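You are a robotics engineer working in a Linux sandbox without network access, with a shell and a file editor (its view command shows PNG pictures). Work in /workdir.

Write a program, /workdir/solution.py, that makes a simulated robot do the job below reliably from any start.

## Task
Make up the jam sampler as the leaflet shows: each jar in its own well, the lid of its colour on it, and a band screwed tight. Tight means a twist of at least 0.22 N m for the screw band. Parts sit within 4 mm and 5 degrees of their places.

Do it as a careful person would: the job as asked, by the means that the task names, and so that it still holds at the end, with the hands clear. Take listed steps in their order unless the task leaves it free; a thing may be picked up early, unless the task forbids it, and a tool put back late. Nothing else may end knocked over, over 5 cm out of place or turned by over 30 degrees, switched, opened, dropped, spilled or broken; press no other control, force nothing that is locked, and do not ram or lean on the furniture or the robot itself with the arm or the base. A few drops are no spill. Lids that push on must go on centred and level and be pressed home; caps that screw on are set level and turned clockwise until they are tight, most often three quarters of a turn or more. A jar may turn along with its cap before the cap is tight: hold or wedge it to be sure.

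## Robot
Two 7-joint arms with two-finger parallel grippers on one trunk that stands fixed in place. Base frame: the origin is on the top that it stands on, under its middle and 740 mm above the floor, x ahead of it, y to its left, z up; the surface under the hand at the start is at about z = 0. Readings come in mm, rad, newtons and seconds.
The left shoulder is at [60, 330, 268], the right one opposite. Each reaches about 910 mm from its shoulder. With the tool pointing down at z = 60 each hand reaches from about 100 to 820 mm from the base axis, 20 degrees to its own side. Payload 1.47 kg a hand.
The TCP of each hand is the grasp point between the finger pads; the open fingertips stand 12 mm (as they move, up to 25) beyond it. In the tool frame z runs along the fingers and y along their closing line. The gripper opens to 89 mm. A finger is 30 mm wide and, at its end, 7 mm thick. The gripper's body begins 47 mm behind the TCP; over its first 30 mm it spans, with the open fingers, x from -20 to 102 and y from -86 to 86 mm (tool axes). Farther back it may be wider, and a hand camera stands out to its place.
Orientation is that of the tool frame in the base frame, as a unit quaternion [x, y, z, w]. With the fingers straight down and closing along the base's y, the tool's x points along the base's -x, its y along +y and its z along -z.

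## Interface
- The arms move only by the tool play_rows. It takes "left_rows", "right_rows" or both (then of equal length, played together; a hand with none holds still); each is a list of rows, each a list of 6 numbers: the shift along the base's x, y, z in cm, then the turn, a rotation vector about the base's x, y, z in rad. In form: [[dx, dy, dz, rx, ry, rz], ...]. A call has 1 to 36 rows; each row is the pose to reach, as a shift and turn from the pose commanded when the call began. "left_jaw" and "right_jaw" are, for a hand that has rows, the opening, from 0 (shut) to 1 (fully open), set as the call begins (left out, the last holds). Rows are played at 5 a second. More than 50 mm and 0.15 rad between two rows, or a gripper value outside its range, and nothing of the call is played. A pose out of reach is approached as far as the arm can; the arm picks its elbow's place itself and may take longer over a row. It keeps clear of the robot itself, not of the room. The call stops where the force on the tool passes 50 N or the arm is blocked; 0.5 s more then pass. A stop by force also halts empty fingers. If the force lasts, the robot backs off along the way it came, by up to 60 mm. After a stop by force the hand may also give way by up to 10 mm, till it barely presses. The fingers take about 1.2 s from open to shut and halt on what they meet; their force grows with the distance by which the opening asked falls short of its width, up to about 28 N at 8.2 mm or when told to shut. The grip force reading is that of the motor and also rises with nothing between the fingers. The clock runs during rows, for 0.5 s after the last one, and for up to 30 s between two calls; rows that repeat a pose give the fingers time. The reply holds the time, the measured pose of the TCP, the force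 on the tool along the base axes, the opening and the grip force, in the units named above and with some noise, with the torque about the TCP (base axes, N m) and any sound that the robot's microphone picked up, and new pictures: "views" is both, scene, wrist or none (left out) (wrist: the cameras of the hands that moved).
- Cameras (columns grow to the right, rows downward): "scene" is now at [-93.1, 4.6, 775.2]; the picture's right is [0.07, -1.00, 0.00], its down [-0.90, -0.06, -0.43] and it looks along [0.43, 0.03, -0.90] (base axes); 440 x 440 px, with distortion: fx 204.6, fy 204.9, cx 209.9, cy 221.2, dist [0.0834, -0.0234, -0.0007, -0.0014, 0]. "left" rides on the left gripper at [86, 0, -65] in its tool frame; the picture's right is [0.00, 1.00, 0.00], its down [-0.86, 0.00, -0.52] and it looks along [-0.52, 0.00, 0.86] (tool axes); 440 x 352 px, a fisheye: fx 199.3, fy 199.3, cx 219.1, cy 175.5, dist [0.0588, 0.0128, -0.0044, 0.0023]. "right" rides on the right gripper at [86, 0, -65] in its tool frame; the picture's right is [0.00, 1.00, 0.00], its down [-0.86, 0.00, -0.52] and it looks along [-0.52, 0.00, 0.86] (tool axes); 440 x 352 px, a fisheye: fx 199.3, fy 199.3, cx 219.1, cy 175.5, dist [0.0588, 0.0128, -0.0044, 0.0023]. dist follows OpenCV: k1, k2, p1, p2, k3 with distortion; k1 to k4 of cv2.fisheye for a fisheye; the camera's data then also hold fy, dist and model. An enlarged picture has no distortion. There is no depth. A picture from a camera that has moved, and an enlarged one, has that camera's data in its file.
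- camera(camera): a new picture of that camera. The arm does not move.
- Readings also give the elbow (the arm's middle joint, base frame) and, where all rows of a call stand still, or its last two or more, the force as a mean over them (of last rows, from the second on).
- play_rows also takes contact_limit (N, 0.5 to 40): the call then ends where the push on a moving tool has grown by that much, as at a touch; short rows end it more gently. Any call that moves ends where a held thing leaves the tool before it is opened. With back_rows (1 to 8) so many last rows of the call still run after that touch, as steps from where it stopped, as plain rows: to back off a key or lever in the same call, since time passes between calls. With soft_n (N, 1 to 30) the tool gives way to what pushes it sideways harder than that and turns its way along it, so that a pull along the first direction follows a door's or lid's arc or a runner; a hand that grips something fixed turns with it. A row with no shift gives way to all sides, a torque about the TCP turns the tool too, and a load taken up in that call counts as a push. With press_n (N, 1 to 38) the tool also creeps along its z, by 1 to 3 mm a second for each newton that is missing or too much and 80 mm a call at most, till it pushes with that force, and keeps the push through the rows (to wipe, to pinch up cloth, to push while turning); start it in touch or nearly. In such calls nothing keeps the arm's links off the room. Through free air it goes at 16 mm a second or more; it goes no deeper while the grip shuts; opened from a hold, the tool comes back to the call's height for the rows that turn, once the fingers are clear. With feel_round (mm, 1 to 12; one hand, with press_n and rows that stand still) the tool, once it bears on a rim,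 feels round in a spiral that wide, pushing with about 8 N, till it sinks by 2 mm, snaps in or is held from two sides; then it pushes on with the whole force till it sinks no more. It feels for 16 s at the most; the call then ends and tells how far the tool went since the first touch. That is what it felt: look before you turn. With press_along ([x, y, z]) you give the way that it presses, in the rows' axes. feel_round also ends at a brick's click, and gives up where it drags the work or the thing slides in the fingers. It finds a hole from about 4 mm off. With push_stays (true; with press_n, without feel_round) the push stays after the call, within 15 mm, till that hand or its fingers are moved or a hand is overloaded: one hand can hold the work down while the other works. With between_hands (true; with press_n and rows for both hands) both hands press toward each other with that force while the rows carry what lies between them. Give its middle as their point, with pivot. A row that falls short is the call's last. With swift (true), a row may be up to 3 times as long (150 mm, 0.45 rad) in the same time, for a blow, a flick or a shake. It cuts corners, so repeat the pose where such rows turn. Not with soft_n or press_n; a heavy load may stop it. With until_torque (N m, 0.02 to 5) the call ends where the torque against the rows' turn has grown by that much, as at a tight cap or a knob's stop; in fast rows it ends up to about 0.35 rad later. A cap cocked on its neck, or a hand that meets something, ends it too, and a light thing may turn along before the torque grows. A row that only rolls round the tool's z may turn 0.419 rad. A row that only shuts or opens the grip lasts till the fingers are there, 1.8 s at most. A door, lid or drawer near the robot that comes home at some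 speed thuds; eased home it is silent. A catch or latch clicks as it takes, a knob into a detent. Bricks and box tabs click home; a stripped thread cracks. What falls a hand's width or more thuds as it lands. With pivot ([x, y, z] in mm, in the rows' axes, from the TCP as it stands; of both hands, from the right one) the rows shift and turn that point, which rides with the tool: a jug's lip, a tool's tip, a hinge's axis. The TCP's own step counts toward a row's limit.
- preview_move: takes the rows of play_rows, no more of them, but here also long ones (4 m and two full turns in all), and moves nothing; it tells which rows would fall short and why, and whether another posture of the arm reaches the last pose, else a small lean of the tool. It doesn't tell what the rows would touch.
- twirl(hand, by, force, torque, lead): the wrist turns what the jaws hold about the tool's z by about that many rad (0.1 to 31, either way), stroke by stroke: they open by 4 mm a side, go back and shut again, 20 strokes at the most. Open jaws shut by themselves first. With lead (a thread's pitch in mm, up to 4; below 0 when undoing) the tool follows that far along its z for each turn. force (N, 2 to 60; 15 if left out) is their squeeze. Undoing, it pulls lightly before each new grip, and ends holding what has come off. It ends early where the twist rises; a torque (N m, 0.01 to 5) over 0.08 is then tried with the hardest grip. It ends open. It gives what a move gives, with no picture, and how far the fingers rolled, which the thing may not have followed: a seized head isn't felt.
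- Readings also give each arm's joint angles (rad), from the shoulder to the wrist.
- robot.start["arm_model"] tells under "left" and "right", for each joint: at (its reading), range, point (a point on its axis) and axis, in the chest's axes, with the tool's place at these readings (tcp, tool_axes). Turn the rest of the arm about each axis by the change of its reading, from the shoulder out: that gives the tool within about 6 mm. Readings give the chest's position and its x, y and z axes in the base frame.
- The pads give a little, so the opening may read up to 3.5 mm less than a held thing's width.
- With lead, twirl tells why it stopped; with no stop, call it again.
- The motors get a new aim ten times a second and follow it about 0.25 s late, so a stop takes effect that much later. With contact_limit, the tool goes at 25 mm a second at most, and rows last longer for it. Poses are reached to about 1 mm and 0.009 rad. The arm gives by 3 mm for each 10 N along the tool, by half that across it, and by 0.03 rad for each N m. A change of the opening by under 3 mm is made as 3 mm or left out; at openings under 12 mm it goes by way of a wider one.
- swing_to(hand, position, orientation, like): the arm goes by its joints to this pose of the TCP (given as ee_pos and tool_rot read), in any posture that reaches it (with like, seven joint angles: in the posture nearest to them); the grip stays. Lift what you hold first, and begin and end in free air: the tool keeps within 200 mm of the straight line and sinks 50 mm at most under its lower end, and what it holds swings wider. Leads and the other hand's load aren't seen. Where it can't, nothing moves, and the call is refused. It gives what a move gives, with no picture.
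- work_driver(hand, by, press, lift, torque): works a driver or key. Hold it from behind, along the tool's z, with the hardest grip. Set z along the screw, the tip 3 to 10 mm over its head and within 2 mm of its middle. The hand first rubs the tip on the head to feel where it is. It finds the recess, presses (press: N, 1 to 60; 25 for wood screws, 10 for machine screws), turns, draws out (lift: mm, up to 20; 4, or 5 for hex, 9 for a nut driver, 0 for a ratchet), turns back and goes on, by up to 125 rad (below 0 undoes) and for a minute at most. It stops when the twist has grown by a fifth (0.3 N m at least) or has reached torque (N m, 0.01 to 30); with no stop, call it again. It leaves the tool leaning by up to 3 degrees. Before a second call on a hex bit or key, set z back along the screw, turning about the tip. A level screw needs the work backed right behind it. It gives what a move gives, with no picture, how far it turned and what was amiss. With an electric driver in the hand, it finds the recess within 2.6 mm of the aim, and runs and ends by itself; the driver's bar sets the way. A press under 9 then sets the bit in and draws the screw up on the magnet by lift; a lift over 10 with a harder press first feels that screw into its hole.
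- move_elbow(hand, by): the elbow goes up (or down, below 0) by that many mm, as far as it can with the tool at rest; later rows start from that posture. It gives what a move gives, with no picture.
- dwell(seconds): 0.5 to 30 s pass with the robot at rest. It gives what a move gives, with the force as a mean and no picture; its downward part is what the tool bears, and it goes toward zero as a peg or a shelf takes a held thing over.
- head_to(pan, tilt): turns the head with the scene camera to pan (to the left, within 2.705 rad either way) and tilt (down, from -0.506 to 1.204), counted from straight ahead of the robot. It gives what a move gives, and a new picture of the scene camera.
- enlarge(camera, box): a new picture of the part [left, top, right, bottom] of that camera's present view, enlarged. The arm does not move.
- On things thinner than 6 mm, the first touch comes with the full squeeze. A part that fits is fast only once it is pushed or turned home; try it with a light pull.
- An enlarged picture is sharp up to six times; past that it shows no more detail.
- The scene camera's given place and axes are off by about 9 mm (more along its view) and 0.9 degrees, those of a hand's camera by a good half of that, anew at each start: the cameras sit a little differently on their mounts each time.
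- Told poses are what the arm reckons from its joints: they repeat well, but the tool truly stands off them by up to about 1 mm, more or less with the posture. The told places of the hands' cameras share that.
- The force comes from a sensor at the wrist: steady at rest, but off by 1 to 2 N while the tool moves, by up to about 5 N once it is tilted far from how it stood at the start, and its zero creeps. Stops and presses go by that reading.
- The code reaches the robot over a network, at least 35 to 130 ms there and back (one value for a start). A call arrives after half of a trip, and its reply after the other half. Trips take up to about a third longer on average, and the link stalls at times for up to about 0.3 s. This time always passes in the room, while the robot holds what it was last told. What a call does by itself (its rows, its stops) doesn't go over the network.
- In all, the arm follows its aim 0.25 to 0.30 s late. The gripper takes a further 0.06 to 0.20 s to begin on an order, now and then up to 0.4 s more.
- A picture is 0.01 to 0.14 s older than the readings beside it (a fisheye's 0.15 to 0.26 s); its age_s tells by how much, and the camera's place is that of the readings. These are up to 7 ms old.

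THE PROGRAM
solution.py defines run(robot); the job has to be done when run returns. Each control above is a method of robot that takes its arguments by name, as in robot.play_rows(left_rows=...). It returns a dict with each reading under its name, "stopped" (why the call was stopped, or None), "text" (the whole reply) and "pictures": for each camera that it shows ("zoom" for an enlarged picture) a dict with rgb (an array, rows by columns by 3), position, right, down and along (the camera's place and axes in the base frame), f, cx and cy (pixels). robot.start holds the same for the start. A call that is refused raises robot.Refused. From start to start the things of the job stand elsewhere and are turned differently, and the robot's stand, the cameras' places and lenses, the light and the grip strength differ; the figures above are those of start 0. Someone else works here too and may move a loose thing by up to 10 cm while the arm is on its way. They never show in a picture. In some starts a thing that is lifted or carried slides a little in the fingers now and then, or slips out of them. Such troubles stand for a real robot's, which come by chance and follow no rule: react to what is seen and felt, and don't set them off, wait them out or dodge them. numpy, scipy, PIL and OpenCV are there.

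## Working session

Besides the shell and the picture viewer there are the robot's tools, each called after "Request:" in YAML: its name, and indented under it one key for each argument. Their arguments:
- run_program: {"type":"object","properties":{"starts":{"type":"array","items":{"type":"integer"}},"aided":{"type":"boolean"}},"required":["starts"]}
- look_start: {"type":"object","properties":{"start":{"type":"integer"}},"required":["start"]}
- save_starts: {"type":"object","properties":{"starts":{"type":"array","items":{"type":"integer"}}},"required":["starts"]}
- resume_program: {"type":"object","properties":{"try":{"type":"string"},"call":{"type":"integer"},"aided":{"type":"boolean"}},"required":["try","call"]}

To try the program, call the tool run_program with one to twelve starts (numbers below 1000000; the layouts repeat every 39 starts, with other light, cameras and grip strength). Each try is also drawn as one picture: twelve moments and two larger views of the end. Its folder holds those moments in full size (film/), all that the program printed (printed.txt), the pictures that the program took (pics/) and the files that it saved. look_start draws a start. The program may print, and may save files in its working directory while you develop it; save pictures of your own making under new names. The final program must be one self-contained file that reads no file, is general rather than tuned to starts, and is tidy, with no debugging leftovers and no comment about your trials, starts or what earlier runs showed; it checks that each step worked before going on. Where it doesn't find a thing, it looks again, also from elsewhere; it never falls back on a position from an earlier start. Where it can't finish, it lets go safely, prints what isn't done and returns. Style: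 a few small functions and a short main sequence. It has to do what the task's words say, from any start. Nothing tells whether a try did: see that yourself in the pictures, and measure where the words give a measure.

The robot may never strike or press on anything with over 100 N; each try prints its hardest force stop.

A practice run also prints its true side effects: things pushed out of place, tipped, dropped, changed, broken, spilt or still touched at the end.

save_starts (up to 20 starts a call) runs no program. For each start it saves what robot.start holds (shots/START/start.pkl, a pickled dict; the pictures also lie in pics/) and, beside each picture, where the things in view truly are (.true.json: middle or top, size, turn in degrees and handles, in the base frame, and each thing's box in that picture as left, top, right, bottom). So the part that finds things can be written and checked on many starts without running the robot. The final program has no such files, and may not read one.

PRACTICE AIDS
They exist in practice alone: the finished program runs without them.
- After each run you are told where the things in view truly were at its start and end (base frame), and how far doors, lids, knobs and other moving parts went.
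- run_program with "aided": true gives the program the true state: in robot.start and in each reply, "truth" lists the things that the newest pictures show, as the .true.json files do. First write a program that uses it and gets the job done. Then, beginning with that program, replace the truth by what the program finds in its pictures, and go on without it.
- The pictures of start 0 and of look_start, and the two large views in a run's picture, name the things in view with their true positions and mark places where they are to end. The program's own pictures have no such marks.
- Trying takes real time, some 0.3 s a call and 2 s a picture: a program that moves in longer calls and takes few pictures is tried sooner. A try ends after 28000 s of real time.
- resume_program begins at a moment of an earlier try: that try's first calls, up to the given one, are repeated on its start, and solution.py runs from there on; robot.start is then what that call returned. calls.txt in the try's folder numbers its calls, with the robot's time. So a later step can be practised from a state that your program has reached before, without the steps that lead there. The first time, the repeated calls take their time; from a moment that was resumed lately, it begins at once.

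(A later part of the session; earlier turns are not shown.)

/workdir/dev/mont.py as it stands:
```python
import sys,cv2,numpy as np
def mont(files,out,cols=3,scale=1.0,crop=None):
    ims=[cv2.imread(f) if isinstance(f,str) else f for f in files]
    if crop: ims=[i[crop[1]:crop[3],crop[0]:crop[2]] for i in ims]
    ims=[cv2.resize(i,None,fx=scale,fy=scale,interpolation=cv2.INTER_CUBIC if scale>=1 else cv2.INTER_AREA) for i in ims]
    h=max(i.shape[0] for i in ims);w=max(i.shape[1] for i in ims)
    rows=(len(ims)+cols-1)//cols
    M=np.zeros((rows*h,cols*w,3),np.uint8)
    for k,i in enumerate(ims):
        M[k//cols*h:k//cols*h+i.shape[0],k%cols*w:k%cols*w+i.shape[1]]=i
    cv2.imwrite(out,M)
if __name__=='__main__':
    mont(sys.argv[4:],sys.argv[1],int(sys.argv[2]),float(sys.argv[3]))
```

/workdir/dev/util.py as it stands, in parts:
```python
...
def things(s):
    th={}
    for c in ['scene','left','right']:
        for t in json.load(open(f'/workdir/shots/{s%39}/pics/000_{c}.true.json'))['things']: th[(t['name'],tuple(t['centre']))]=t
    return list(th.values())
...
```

```bash
cd /workdir; sed -n 86,106p runs/015_start0/calls.txt | cut -c1-250; ls runs/015_start0 runs/015_start0/film; python3 dev/mont.py view/a.png 3 1 runs/015_start0/pics/{048,072,080,085,124}_zoom.png runs/007_start0/pics/017_zoom.png 2>&1 | tail -1; ls runs/007_start0/pics | grep zoom.png
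```

```text
86 106.0 s play_rows
87 107.2 s play_rows
88 108.1 s play_rows
89 108.8 s play_rows
90 109.7 s play_rows
91 110.8 s play_rows
92 128.1 s play_rows
93 129.0 s play_rows
94 130.0 s play_rows
95 131.5 s play_rows
96 132.7 s play_rows
97 134.0 s play_rows
98 135.8 s play_rows
99 137.0 s play_rows
100 139.2 s play_rows
101 140.6 s play_rows
102 142.3 s play_rows
103 142.3 s enlarge
104 143.3 s play_rows
105 144.2 s play_rows
106 144.9 s play_rows
runs/015_start0:
calls.txt
film
film.png
pics
printed.txt
solution.py

runs/015_start0/film:
00_41s.png
01_52s.png
02_58s.png
03_69s.png
04_93s.png
05_104s.png
06_110s.png
07_136s.png
08_151s.png
09_172s.png
10_184s.png
11_204s.png
005_zoom.png
010_zoom.png
017_zoom.png
021_zoom.png
025_zoom.png
034_zoom.png
039_zoom.png
046_zoom.png
049_zoom.png
054_zoom.png
060_zoom.png
067_zoom.png
075_zoom.png
078_zoom.png
```

View /workdir/view/a.png

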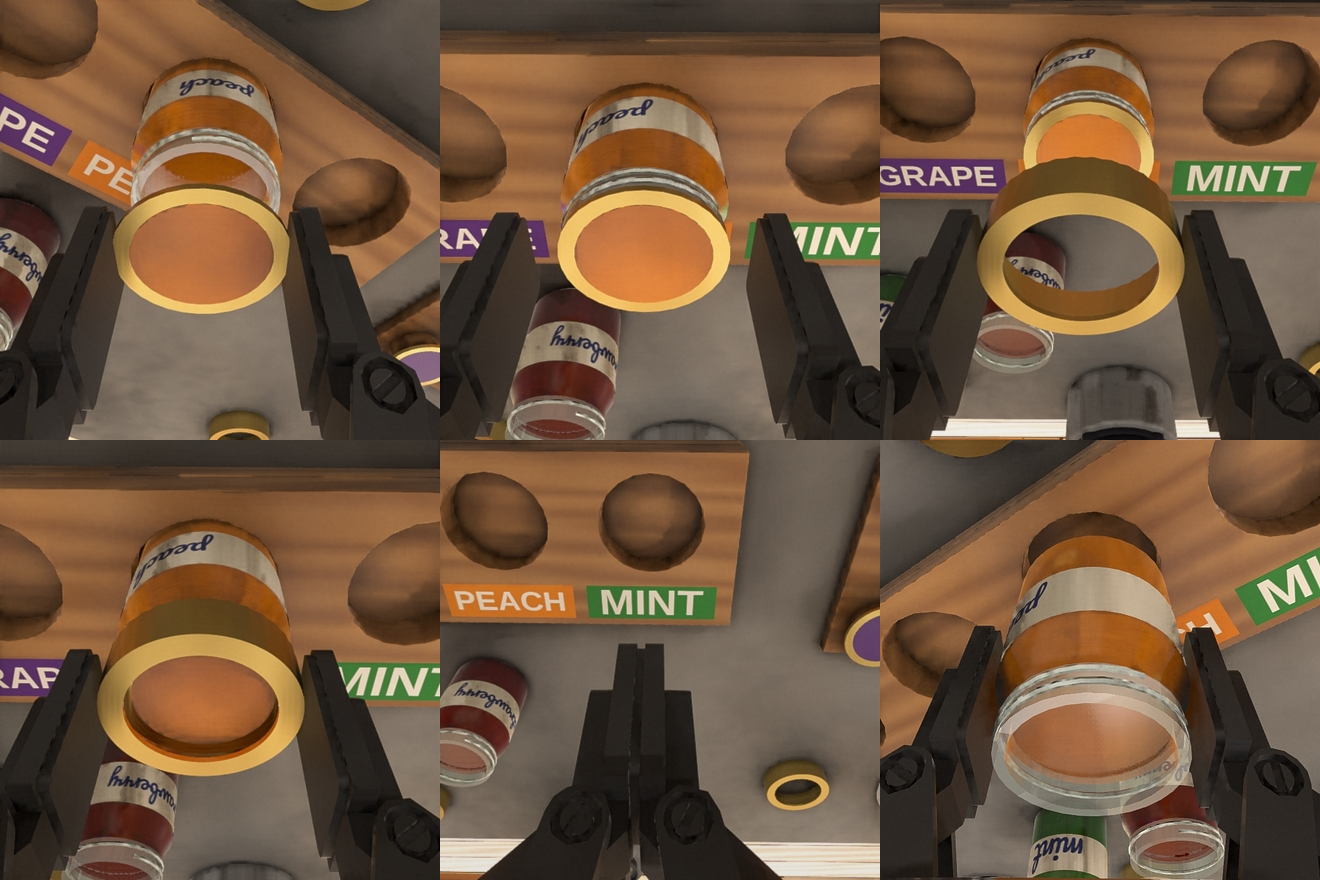

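View /workdir/runs/015_start0/film.png

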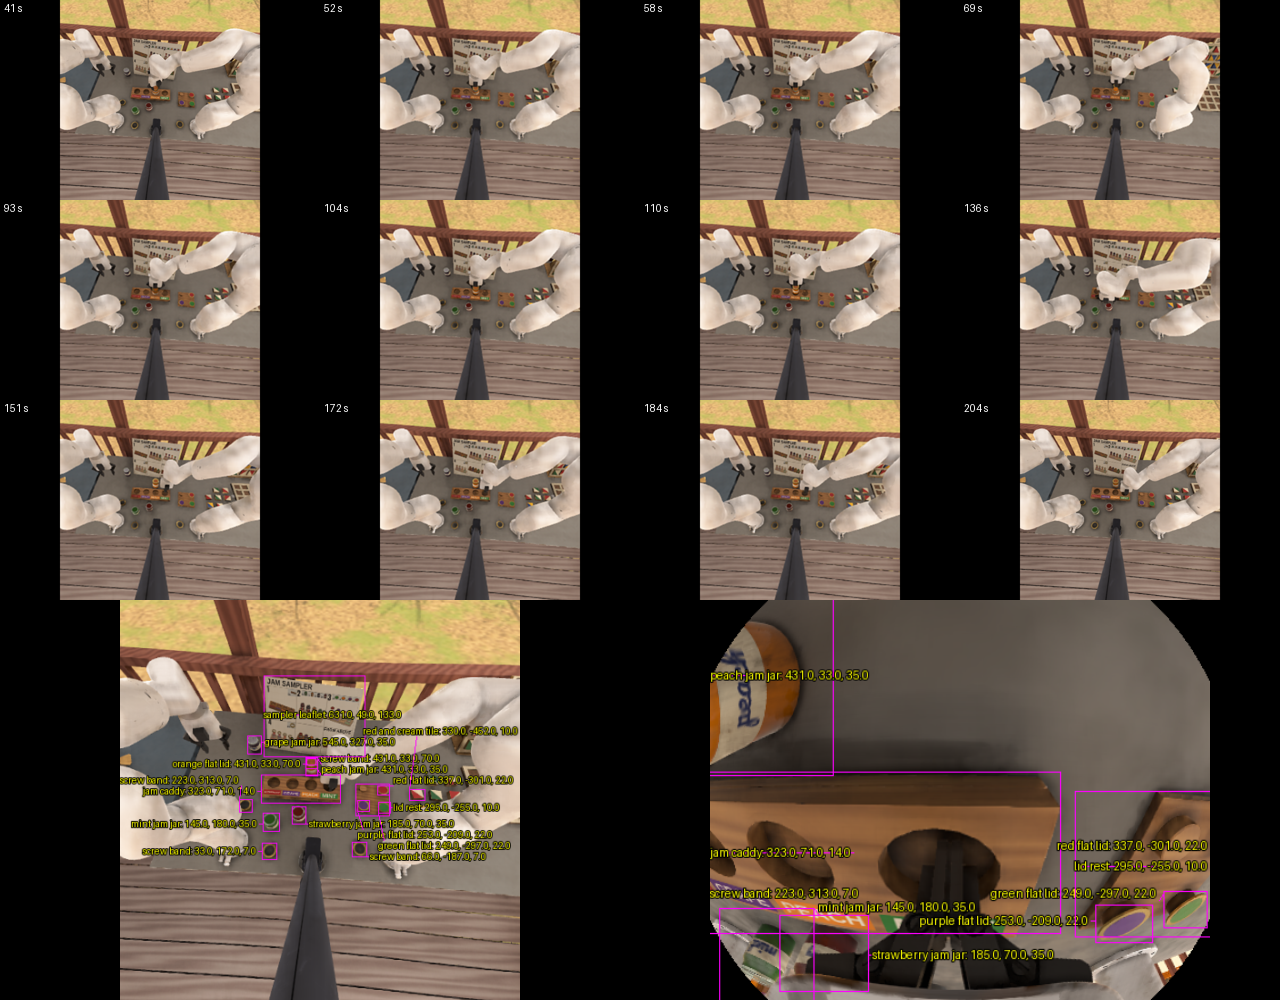

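```bash
cd /workdir
mkdir -p dev/src; cat > dev/src/a_head.py <<'E'
"""Makes up the jam sampler: jars into their wells, lids on, bands on and tight.

Lengths are in mm, angles in rad. A pose is [x, y, z, azimuth, lean]: the TCP, the compass
direction of the hand's camera, and how far the wrist leans over in that direction.
"""
from collections import namedtuple
from itertools import product

import cv2
import numpy as np
from scipy.optimize import least_squares
from scipy.spatial.transform import Rotation

HANDS = ("left", "right")
OTHER = {"left": "right", "right": "left"}
SIDE = {"left": 1, "right": -1}
SHOULDER = {hand: np.array([60.0, 330.0 * SIDE[hand], 268.0]) for hand in HANDS}
FULL_OPENING = 89.0
FINGERTIP = 22.5
WRIST = 247.0
UP = np.array([0.0, 0.0, 1.0])

COLOURS = ("red", "purple", "orange", "green")
WELL_X = dict(zip(COLOURS, (-129.0, -43.0, 43.0, 129.0)))
WELL_Y, WELL_RADIUS, LABEL_Y, CADDY_TOP = 14.0, 29.2, -38.0, 28.0

# grip: depth of the fingertips under the top; start_top, end_top: height of the top before and after placing
Kind = namedtuple("Kind", "name radius height grip opening start_top end_top")
JAR = Kind("jar", 28.0, 70.0, 34.5, 74.0, 70.0, 82.0)
LID = Kind("lid", 25.0, 4.0, 5.5, 66.0, 24.0, 84.0)
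BAND = Kind("band", 28.0, 14.0, 11.2, 70.0, 14.0, 90.0)


class GiveUp(Exception):
    """A step cannot be finished."""


E
cat > dev/src/b_geom.py <<'E'
# ---------------------------------------------------------------- geometry

def wrap(angle):
    return (angle + np.pi) % (2 * np.pi) - np.pi


def heading(angle):
    """Level unit vectors in the given compass directions."""
    angle = np.asarray(angle, float)
    return np.stack([np.cos(angle), np.sin(angle), np.zeros_like(angle)], -1)


def from_frame(frame, points):
    """Base coordinates of points given in the level frame (x, y, yaw)."""
    axes = np.array([heading(frame[2]), heading(frame[2] + np.pi / 2), UP])
    return np.asarray(points) @ axes + [frame[0], frame[1], 0]


def to_frame(frame, points):
    return from_frame((0, 0, -frame[2]), points - [frame[0], frame[1], 0])


def tool_axes(poses):
    out, lean = heading(poses[..., 3]), poses[..., 4:5]
    x = np.cos(lean) * out - np.sin(lean) * UP
    z = -np.sin(lean) * out - np.cos(lean) * UP
    return np.stack([x, np.cross(z, x), z], -1)


def wrist_offset(hand, poses):
    """The wrist as seen from the shoulder."""
    return poses[..., :3] - WRIST * tool_axes(poses)[..., 2] - SHOULDER[hand]


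def bearing(hand, poses):
    offset = wrist_offset(hand, poses)
    return np.arctan2(offset[..., 1], offset[..., 0])


def shifted(poses, shift):
    poses = np.array(poses, float)
    poses[..., :3] += shift
    return poses


def at_height(poses, z):
    poses = np.array(poses, float)
    poses[..., 2] = z
    return poses


def grip_poses(hand, point, azimuths, lean):
    """Poses whose pads close on the upright line through point, their lowest corners level with it."""
    poses = np.array([[0, 0, 0, azimuth, lean] for azimuth in azimuths], float)
    across = np.clip(24 * np.sin(lean), -15, 15)
    rise = (15 - abs(across)) * abs(np.sin(lean))
    poses[:, :3] = point + rise * UP - tool_axes(poses) @ [across, 0, FINGERTIP]
    poses[:, 3] = bearing(hand, poses) + wrap(poses[:, 3] - bearing(hand, poses))
    return poses


def sweep(hand, start, end, step=42.0, turn=0.135):
    """Poses from start to end, eased at both ends, with the wrist on an arc round its shoulder."""
    ends = np.array([start, end])
    radii, bearings = np.linalg.norm(wrist_offset(hand, ends)[:, :2], axis=1), bearing(hand, ends)

    def between(shares):
        poses = start + shares[:, None] * (end - start)
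        arc = np.interp(shares, [0, 1], radii)[:, None] * heading(np.interp(shares, [0, 1], bearings))
        poses[:, :2] += (arc - wrist_offset(hand, poses))[:, :2]
        return poses

    pace = np.diff(between(np.linspace(0, 1, 21)), axis=0) * 20
    count = int(max(np.linalg.norm(pace[:, :3], axis=1).max() / step, np.linalg.norm(pace[0, 3:]) / turn)) + 1
    return between(np.append((np.arange(count) + 0.5) / count, 1))


def hand_balls(hand, poses, opening):
    """Centres and radii of balls that fill the fingers, gripper, camera, wrist and forearm."""
    y = opening / 2
    finger = [(-11, y + 4, 16, 4), (11, y + 4, 16, 4), (-9, y + 6, 2, 7), (9, y + 6, 2, 7), (0, y + 13, -18, 14),
              (0, y + 22, -40, 17), (0, y / 2 + 30, -66, 20), (0, 20, -70, 23)]
    body = [(0, 0, -115, 48), (-46, 0, -107, 27), (90, 0, -75, 24), (60, 0, -115, 26),
            (0, 0, -160, 45), (0, 0, -205, 45), (0, 0, -WRIST, 55)]
    balls = np.vstack([finger, np.multiply(finger, [1, -1, 1, 1]), body])
    centres = poses[:, None, :3] + np.einsum("nij,kj->nki", tool_axes(poses), balls[:, :3])
    inward = -heading(bearing(hand, poses))[:, None]
    forearm = centres[:, -1:] + inward * [[70], [120]] + UP * [[0], [60]]
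    return np.concatenate([centres, forearm], 1), np.append(balls[:, 3], [55, 50])


def post_gap(points, x, y, radius, top):
    """Distance of points from an upright cylinder."""
    side, over = np.hypot(points[..., 0] - x, points[..., 1] - y) - radius, points[..., 2] - top
    return np.hypot(np.maximum(side, 0), np.maximum(over, 0)) + np.minimum(np.maximum(side, over), 0)


def caddy_gap(points, caddy):
    return (np.abs(to_frame(caddy, points)) - [178, 54, CADDY_TOP]).max(-1)


def leaflet_gap(points, leaflet):
    x, y, z = np.moveaxis(np.abs(to_frame(leaflet, points)), -1, 0)
    return np.maximum.reduce([x - 210, 0.94 * (y - 97) + 0.34 * z, z - 265])


def robot_gap(points):
    """Distance of points from the camera mast and the arms' columns."""
    posts = [(0, 0, 55, 100), (-10, 0, 35, 800), (60, 330, 63, 330), (60, -330, 63, 330)]
    return np.minimum.reduce([post_gap(points, *post) for post in posts])


E
cat > dev/src/e_plan.py <<'E'
# ---------------------------------------------------------------- planning

CRUISE = 175.0
AZIMUTHS = np.radians(np.arange(0, 360, 10))


class Part:
    """A jar, lid or band: top is the middle of its upper face, axis that face's normal."""

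    def __init__(self, kind, colour, top, axis=UP, score=0.0):
        self.kind, self.colour, self.top, self.axis, self.score = kind, colour, np.array(top, float), axis, score


class Table:
    """Where things stand, as last seen."""

    def __init__(self):
        self.caddy = self.leaflet = None
        self.loose, self.placed, self.pedestals = [], [], []

    def well(self, colour, z=CADDY_TOP):
        return from_frame(self.caddy, [WELL_X[colour], WELL_Y, z])

    def gap(self, points, but=None):
        """Distance of points from the nearest obstacle, leaving out what stands at the place but."""
        posts = [(*part.top[:2], part.kind.radius, part.top[2]) for part in self.loose + self.placed]
        posts += [(x, y, 38, 14) for x, y in self.pedestals]
        gaps = [post_gap(points, *post) for post in posts if but is None or np.hypot(*(but[:2] - post[:2])) > 15]
        gaps += [robot_gap(points), caddy_gap(points, self.caddy), leaflet_gap(points, self.leaflet) - 10]
        return np.minimum.reduce(gaps)

    def room(self, hand, poses, opening, but=None):
        """For each pose, how much is to spare, both round the hand and in the arm's reach."""
        centres, radii = hand_balls(hand, poses, opening)
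        reach = np.linalg.norm(wrist_offset(hand, poses), axis=1)
        roll = np.abs(poses[:, 3] - bearing(hand, poses))
        return np.minimum.reduce([(self.gap(centres, but) - radii).min(1),
                                  (reach - 190) / 3, (705 - reach) / 2, (2.9 - roll) * 50])


def crowding(room):
    """Cost of having little room."""
    return np.exp(np.minimum(2 - room / 5, 20))


def ranked_grips(table, hand, point, lean, opening, azimuths=AZIMUTHS, roll=0.0):
    """(cost, pose) for gripping at point, the best first."""
    poses = grip_poses(hand, point, azimuths, lean)
    room = np.minimum(table.room(hand, poses, opening, point), table.room(hand, at_height(poses, CRUISE), opening))
    costs = crowding(room) + 0.3 * np.abs(poses[:, 3] - bearing(hand, poses) - roll)
    return [(costs[i], poses[i]) for i in np.argsort(costs)]


def transfer_plans(table, part, target, busy_hand):
    """(hand, pose to pick, pose to place) for bringing part to target, the best first."""
    kind, plans = part.kind, []
    for hand, lean in product(HANDS, np.radians([0, 15, -15, 28, -28, 38])):
        place_cost, place = ranked_grips(table, hand, target - kind.grip * UP, lean, kind.opening)[0]
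        cost = place_cost + 5 * abs(lean) + 0.5 * (hand != busy_hand) + np.linalg.norm(part.top - SHOULDER[hand]) / 300
        for pick_cost, pick in ranked_grips(table, hand, part.top - kind.grip * UP, lean, kind.opening)[:7:3]:
            plans.append((cost + pick_cost, hand, pick, place))
    return sorted(plans, key=lambda plan: plan[0])


STROKE = 0.4


def tightening_plans(table, top):
    """(turning hand, its pose on the band, the other hand's pose on the jar), leaning apart, the best first."""
    plans = []
    for hand in HANDS:
        turns = np.vstack([grip_poses(hand, top - 13 * UP, AZIMUTHS, lean) for lean in np.radians([28, 35, 42, 48])])
        holds = np.vstack([grip_poses(OTHER[hand], at_height(top, 32), AZIMUTHS, lean) for lean in np.radians([38, 44, 50])])
        holds = shifted(holds, 14 * heading(holds[:, 3]))
        ends = [turns, turns - [0, 0, 0, STROKE, 0]]
        turn_room = np.minimum.reduce([table.room(hand, poses, 66, top) for poses in ends])
        hold_room = np.minimum.reduce([table.room(OTHER[hand], shifted(holds, rise * UP), 70, top) for rise in (5, 60)])
        best_turns, best_holds = np.argsort(-turn_room)[:100], np.argsort(-hold_room)[:50]
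        balls, radii = hand_balls(OTHER[hand], holds[best_holds], 70)
        for i in best_turns:
            others = hand_balls(hand, np.array([ends[0][i], ends[1][i]]), 60)[0]
            gaps = np.linalg.norm(balls[:, None, :, None] - others[None, :, None], axis=-1) - radii[:, None] - radii
            apart = np.abs(wrap(holds[best_holds, 3] - turns[i, 3] + STROKE / 2 + np.pi))
            gaps = gaps.min((1, 2, 3))
            costs = crowding(turn_room[i]) + crowding(hold_room[best_holds]) + crowding(gaps) + apart
            j = costs.argmin()
            plans.append((costs.min(), hand, turns[i], holds[best_holds[j]], turn_room[i], hold_room[best_holds[j]], gaps[j]))
    return sorted(plans, key=lambda plan: plan[0])


E
cat > dev/plan_test.py <<'E'
import sys,time; sys.path.insert(0,'/workdir/dev')
from util import things
exec(''.join(open(f'/workdir/dev/src/{f}.py').read() for f in('a_head','b_geom','e_plan')))
np.set_printoptions(precision=1,suppress=True,linewidth=200)
FL={'strawberry':'red','grape':'purple','peach':'orange','mint':'green'}
def table_of(T):
    t=Table(); t.leaflet=np.array([630,-100,-np.pi/2])
    for x in T:
        n=x['name']; c=x['centre']; top=[c[0],c[1],x['foot_top_z'][1]]
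        if n=='jam caddy': t.caddy=np.array([c[0],c[1],np.radians(x['yaw'])])
        elif 'leaflet' in n: t.leaflet=np.array([c[0],c[1],np.radians(x['yaw'])])
        elif n.endswith('jam jar'): t.loose.append(Part(JAR,FL[n.split()[0]],top))
        elif n.endswith('flat lid'): t.loose.append(Part(LID,n.split()[0],top)); t.pedestals.append(c[:2])
        elif n=='screw band': t.loose.append(Part(BAND,None,top))
    return t
if __name__=='__main__':
  for s in range(39):
    t=table_of(things(s)); out=[]; t0=time.time()
    for kind in (JAR,LID,BAND):
        P=sorted([p for p in t.loose if p.kind is kind],key=lambda p:p.top[1]); cs=sorted(COLOURS,key=lambda c:t.well(c)[1])
        for p,c in zip(P,cs):
            tg=t.well(p.colour or c,kind.end_top); pl=transfer_plans(t,p,tg,'right')[0]
            r=min(t.room(pl[1],pl[2][None],kind.opening,p.top)[0],t.room(pl[1],pl[3][None],kind.opening,tg)[0])
            out.append(f"{pl[1][0]}{np.degrees(pl[2][4]):.0f}/{r:.0f}")
            t.loose.remove(p); p.top=tg-(5*UP if kind is BAND else 0); t.placed.append(p)
    print(s,' '.join(out),end=' || ')
    for c in COLOURS:
        pl=tightening_plans(t,t.well(c,85))[0]
        print(pl[1][0],'%.0f/%.0f %.0f/%.0f'%(*np.degrees(pl[2][3:]),*np.degrees(pl[3][3:])),'[%.0f %.0f %.0f]'%pl[4:],end='; ')
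    print('%.1f'%(time.time()-t0))
E
python3 dev/plan_test.py
```

```text
0 r0/22 l0/22 r0/22 l0/21 r0/16 r15/17 r0/16 r15/19 l0/15 r0/18 r15/22 r0/21 || r -70/28 100/50 [14 12 9]; l 10/28 180/50 [13 10 9]; r 10/28 -180/50 [13 10 9]; r 50/28 -140/50 [15 12 9]; 3.2
1 r0/22 l0/22 r0/22 l0/22 r0/16 r15/20 r15/12 r0/16 r0/13 r0/23 r0/30 l0/27 || l -50/28 120/50 [20 12 9]; l 0/28 170/50 [13 7 9]; l -180/28 -10/50 [13 7 9]; l -200/28 -30/50 [13 12 9]; 3.2
2 r0/22 r0/22 l0/22 l0/22 r0/18 r0/18 r15/18 r0/18 r0/25 r0/22 r15/24 l0/17 || l -40/28 130/50 [21 12 9]; r 10/28 -180/50 [13 10 9]; r 10/28 -180/50 [13 10 9]; l -190/28 -20/50 [13 12 9]; 3.1
3 l0/22 l15/23 l0/22 r15/15 r15/19 r0/17 r28/11 r15/20 r0/27 r15/16 l0/22 l15/26 || l -140/28 30/50 [20 12 9]; l -90/28 80/50 [13 7 9]; l -40/35 80/50 [16 7 9]; r 40/28 -150/50 [20 12 9]; 3.1
4 r0/22 r0/22 l0/22 r0/22 r15/21 r0/17 r28/24 r15/19 r0/17 l0/20 r0/17 r0/25 || l -40/28 130/50 [21 12 9]; r 10/28 -180/50 [13 10 9]; l -180/48 -0/44 [13 7 9]; l -190/28 -20/50 [13 12 9]; 3.1
5 l0/22 l0/22 l0/20 l0/20 r0/17 r0/17 r0/17 r0/17 r0/18 r0/28 r-15/26 l15/18 || r -70/48 100/50 [14 12 9]; l 110/28 -80/50 [13 6 9]; l -70/28 100/50 [13 6 9]; l -30/28 140/50 [14 12 9]; 3.1
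6 r0/22 l15/23 l0/22 l0/22 r0/11 r15/13 r28/24 r15/19 r15/13 r15/21 r0/45 r0/33 || r 130/42 -20/50 [9 12 8]; r 160/28 -10/50 [13 10 9]; r 140/28 -10/50 [15 10 8]; l -120/28 50/50 [18 12 9]; 3.1
7 l0/22 l15/23 l0/17 l0/15 l0/16 r0/16 r0/16 l0/14 r0/36 r0/19 l38/16 l0/18 || l 120/48 -70/38 [29 5 7]; r 230/28 -0/50 [7 7 8]; r 200/28 -0/50 [13 7 8]; r 70/28 -120/50 [19 12 9]; 3.1
8 r0/22 r0/18 l0/22 l0/22 r0/18 r15/19 r0/18 r15/16 r0/26 r15/16 r0/26 l0/23 || l -70/28 100/50 [13 11 9]; l -90/28 80/50 [13 9 9]; l -90/28 80/50 [13 9 9]; l -100/28 70/50 [14 12 9]; 3.2
9 l0/22 l0/22 r0/22 l0/22 r15/16 r0/17 r15/16 r0/17 r0/22 r0/24 r0/28 l28/28 || l -120/28 50/50 [14 12 9]; r 70/28 -120/50 [13 6 9]; l -110/28 60/50 [13 6 9]; l -60/28 110/50 [21 12 9]; 3.2
10 l0/22 r0/13 r0/22 l0/22 r15/17 r0/18 r0/17 r0/15 l0/18 r0/15 r0/36 r0/36 || l -120/28 50/50 [19 12 9]; l -70/28 100/50 [13 6 9]; l -70/28 100/50 [13 6 9]; l -10/28 160/50 [16 12 9]; 3.2
11 l0/22 l0/22 l0/20 l0/20 r0/17 r15/16 r0/15 r15/19 r15/20 r15/23 r0/28 r0/34 || r -80/48 90/50 [14 12 9]; l -80/28 90/50 [13 6 9]; l -70/28 90/50 [13 6 8]; l -10/28 160/50 [15 12 9]; 3.2
12 r0/13 r0/20 l0/22 l28/22 r15/19 r28/22 r15/19 l0/17 r0/29 r28/25 r0/28 l0/42 || l -10/28 160/50 [18 12 9]; r 30/28 -160/50 [13 5 9]; r 30/28 -160/50 [13 5 9]; l 90/28 -100/50 [21 12 9]; 3.4
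13 l0/22 l15/21 l0/22 l15/21 r0/16 r0/16 r0/16 r0/16 r0/25 r38/16 r0/32 r0/27 || l -100/28 70/50 [16 12 9]; r 120/28 -70/50 [13 10 9]; l -60/28 110/50 [13 10 9]; r 50/28 -140/50 [14 11 9]; 3.1
14 r0/22 l0/22 r15/17 l0/22 r0/17 r0/17 r0/17 r0/17 r0/25 r0/11 r0/25 l0/25 || l -40/28 130/50 [21 12 9]; l 10/28 180/50 [13 10 9]; l 10/28 180/50 [13 10 9]; r 60/28 -130/50 [19 12 9]; 3.1
15 r0/22 r0/22 r0/22 r0/22 r0/16 r15/19 r0/10 r28/23 r0/24 l0/25 r0/25 l0/32 || l -40/28 130/50 [21 12 9]; l -170/28 -0/50 [13 10 9]; l -170/28 0/50 [13 10 9]; l -200/28 -30/50 [13 12 9]; 3.3
16 r0/22 l0/20 l15/23 l28/22 l0/17 r15/21 r0/16 r0/17 r15/22 r0/17 r0/19 r15/8 || r -60/28 110/50 [15 12 9]; l 10/28 180/50 [13 6 9]; l 10/28 180/50 [13 6 9]; r 140/28 -50/50 [19 12 9]; 3.2
17 r0/22 l0/22 l0/22 l0/22 r0/14 r28/21 r0/8 r28/18 r0/29 r0/27 l0/24 r0/35 || l -120/28 50/50 [21 12 9]; l 0/28 170/50 [13 5 9]; r 180/28 -10/50 [13 5 9]; l -180/48 -10/50 [14 12 9]; 3.2
18 r0/22 r0/22 r0/22 l0/22 r15/18 r28/21 r15/21 r28/15 r0/25 l0/17 l38/17 l15/18 || l -40/28 130/50 [21 12 9]; l -170/28 0/50 [13 10 9]; l -170/28 -0/50 [13 10 9]; l -180/28 -10/50 [14 12 9]; 3.2
19 r0/22 l0/20 l0/22 l15/17 r0/18 r15/22 r0/17 r15/18 r0/27 r15/27 r0/26 l0/24 || l -40/28 130/50 [20 12 9]; r 10/28 -180/50 [13 8 9]; l 10/28 180/50 [13 8 9]; r 60/28 -130/44 [20 12 8]; 3.1
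20 r0/13 l15/21 l0/22 r0/22 r0/16 r0/16 r0/16 r15/20 r0/25 r0/14 r0/25 l0/25 || l -40/28 130/50 [21 12 9]; l -170/28 -0/50 [13 10 9]; r 10/28 -180/50 [13 10 9]; l 90/28 -100/44 [14 12 8]; 3.1
21 r0/22 l0/22 l0/22 l0/22 r0/18 r0/18 r0/18 r0/18 r0/26 r15/24 l0/31 l15/11 || l -50/28 120/50 [18 12 9]; l -110/28 60/50 [13 9 9]; l -110/28 60/50 [13 9 9]; l -120/28 50/50 [14 12 9]; 3.1
22 r0/22 l0/22 r0/18 l0/22 r0/18 r15/22 r0/18 r15/19 r0/25 r0/25 r0/25 r0/32 || l -40/28 130/50 [21 12 9]; l -170/28 -0/50 [13 10 9]; l -170/28 0/50 [13 10 9]; l -180/28 -10/50 [14 12 9]; 3.1
23 l0/22 r0/22 l0/22 l0/22 r0/17 r15/20 r0/17 r0/13 r38/17 r0/23 r0/25 l0/26 || r -90/28 80/50 [14 12 9]; l -80/28 90/50 [13 9 9]; l -80/28 90/50 [13 9 9]; l 0/28 170/50 [14 12 9]; 3.1
24 l0/22 l0/22 l0/22 l28/17 r15/20 r38/20 r0/11 l0/17 r0/28 r0/38 r0/19 r0/39 || l -60/28 110/50 [21 12 9]; r -10/28 -200/50 [13 9 9]; l -10/28 160/50 [13 7 9]; l -200/28 -30/50 [14 12 9]; 3.2
25 r0/22 r0/20 l0/22 l15/21 r15/21 r0/17 r0/15 r0/15 r0/23 l0/20 r0/25 l0/25 || l 10/28 180/50 [14 12 9]; l -80/28 90/50 [13 10 9]; l -80/28 90/50 [13 10 9]; r -90/28 80/50 [14 12 9]; 3.0
26 r0/22 r0/22 r0/20 l0/20 r0/16 r15/20 r0/16 r0/16 r0/23 r38/11 l0/28 r15/17 || l -70/28 100/50 [13 12 9]; r 100/28 -90/50 [13 5 9]; r -80/28 90/50 [13 5 9]; l -110/28 60/50 [15 12 9]; 3.2
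27 r0/22 l0/22 r0/12 l0/22 r0/16 r15/20 r15/20 r28/23 r0/25 r0/25 r0/23 r0/25 || l -40/28 130/50 [21 12 9]; l -170/28 -0/50 [13 10 9]; l -170/28 0/50 [13 10 9]; l -180/28 -10/50 [14 12 9]; 3.4
28 r0/22 l0/22 l0/22 l0/22 r0/17 r0/17 r15/20 r0/16 r0/16 l0/22 l0/28 l0/11 || l -40/28 130/50 [21 12 9]; l 10/28 180/50 [13 10 9]; r 10/28 -180/50 [13 10 9]; r 60/35 -130/38 [17 13 8]; 3.5
29 l0/22 l28/19 l0/10 l15/23 r0/16 r0/16 r0/16 r0/14 r0/23 r0/29 l0/28 l0/34 || r -80/48 90/50 [13 12 9]; l 110/28 -80/50 [13 6 9]; r 110/28 -80/50 [13 4 9]; l -10/28 160/50 [16 12 9]; 3.5
30 r0/22 l0/17 l0/22 l0/22 r0/17 r28/20 r0/17 r15/17 r0/26 l0/25 r0/32 l28/28 || r -50/28 120/50 [20 12 9]; l 50/28 170/50 [16 9 8]; l -20/28 170/50 [13 9 9]; r 50/28 -140/50 [20 12 9]; 3.4
31 l15/20 l0/22 l28/14 l0/21 r0/17 r15/22 r0/17 r0/15 r0/25 r0/31 l0/26 l0/26 || r -60/28 110/50 [14 12 9]; l -50/28 120/50 [13 9 9]; r 130/28 -60/50 [13 9 9]; r 80/28 -110/50 [20 11 9]; 3.5
32 r15/18 l0/22 r0/22 l0/22 r0/18 r0/18 r0/18 r0/18 r0/21 r15/19 r0/22 r0/34 || l -180/28 -10/50 [14 12 9]; r 10/28 -180/50 [13 6 9]; l 10/28 180/50 [13 6 9]; l -120/28 50/50 [21 12 9]; 3.4
33 r0/22 r0/19 l0/21 l0/22 r0/17 r0/17 r0/17 r0/17 r0/26 l0/25 r15/17 r0/8 || l -100/28 70/50 [14 12 9]; r 90/28 -100/50 [13 9 9]; l -90/28 80/50 [13 9 9]; r 50/28 -140/50 [17 12 9]; 3.5
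34 l0/22 r0/22 l0/22 l0/22 r0/17 r0/16 r0/17 r0/16 l0/15 r0/20 r0/25 r0/25 || l -90/28 80/50 [14 12 9]; r 100/28 -90/50 [13 10 9]; r 100/28 -90/50 [13 10 9]; r 80/42 -110/38 [12 7 7]; 3.3
35 l0/17 l0/22 l0/22 l0/22 r0/17 l0/17 r0/17 r0/15 l0/20 r0/22 l0/26 l28/19 || r 150/28 -40/44 [20 12 8]; l -80/28 90/50 [13 9 9]; r 100/28 -90/50 [13 9 9]; l -30/28 140/50 [19 12 9]; 3.2
36 r0/22 r0/22 l0/22 r0/16 r0/16 r0/16 r0/13 r0/16 r0/27 r28/20 l0/20 r0/20 || l -120/28 50/50 [20 12 9]; r 10/28 -180/50 [13 8 9]; r 0/48 -180/44 [13 5 9]; l -200/28 -30/50 [13 12 9]; 3.2
37 l0/22 l28/21 l0/22 l0/22 r0/17 r15/17 r15/15 r15/20 r15/17 r0/23 r0/47 r15/33 || l -50/28 120/44 [13 11 8]; l -60/28 110/50 [13 8 9]; l -60/28 110/50 [13 8 9]; l -110/28 60/50 [21 12 9]; 3.2
38 r0/22 r0/19 r0/22 l0/22 r28/21 r0/10 l0/17 r0/14 r0/28 r0/28 r0/20 r0/25 || l -40/28 130/50 [19 12 9]; l 10/28 180/50 [13 6 9]; l 10/28 180/50 [13 6 9]; r 60/28 -130/44 [21 12 8]; 3.2
```

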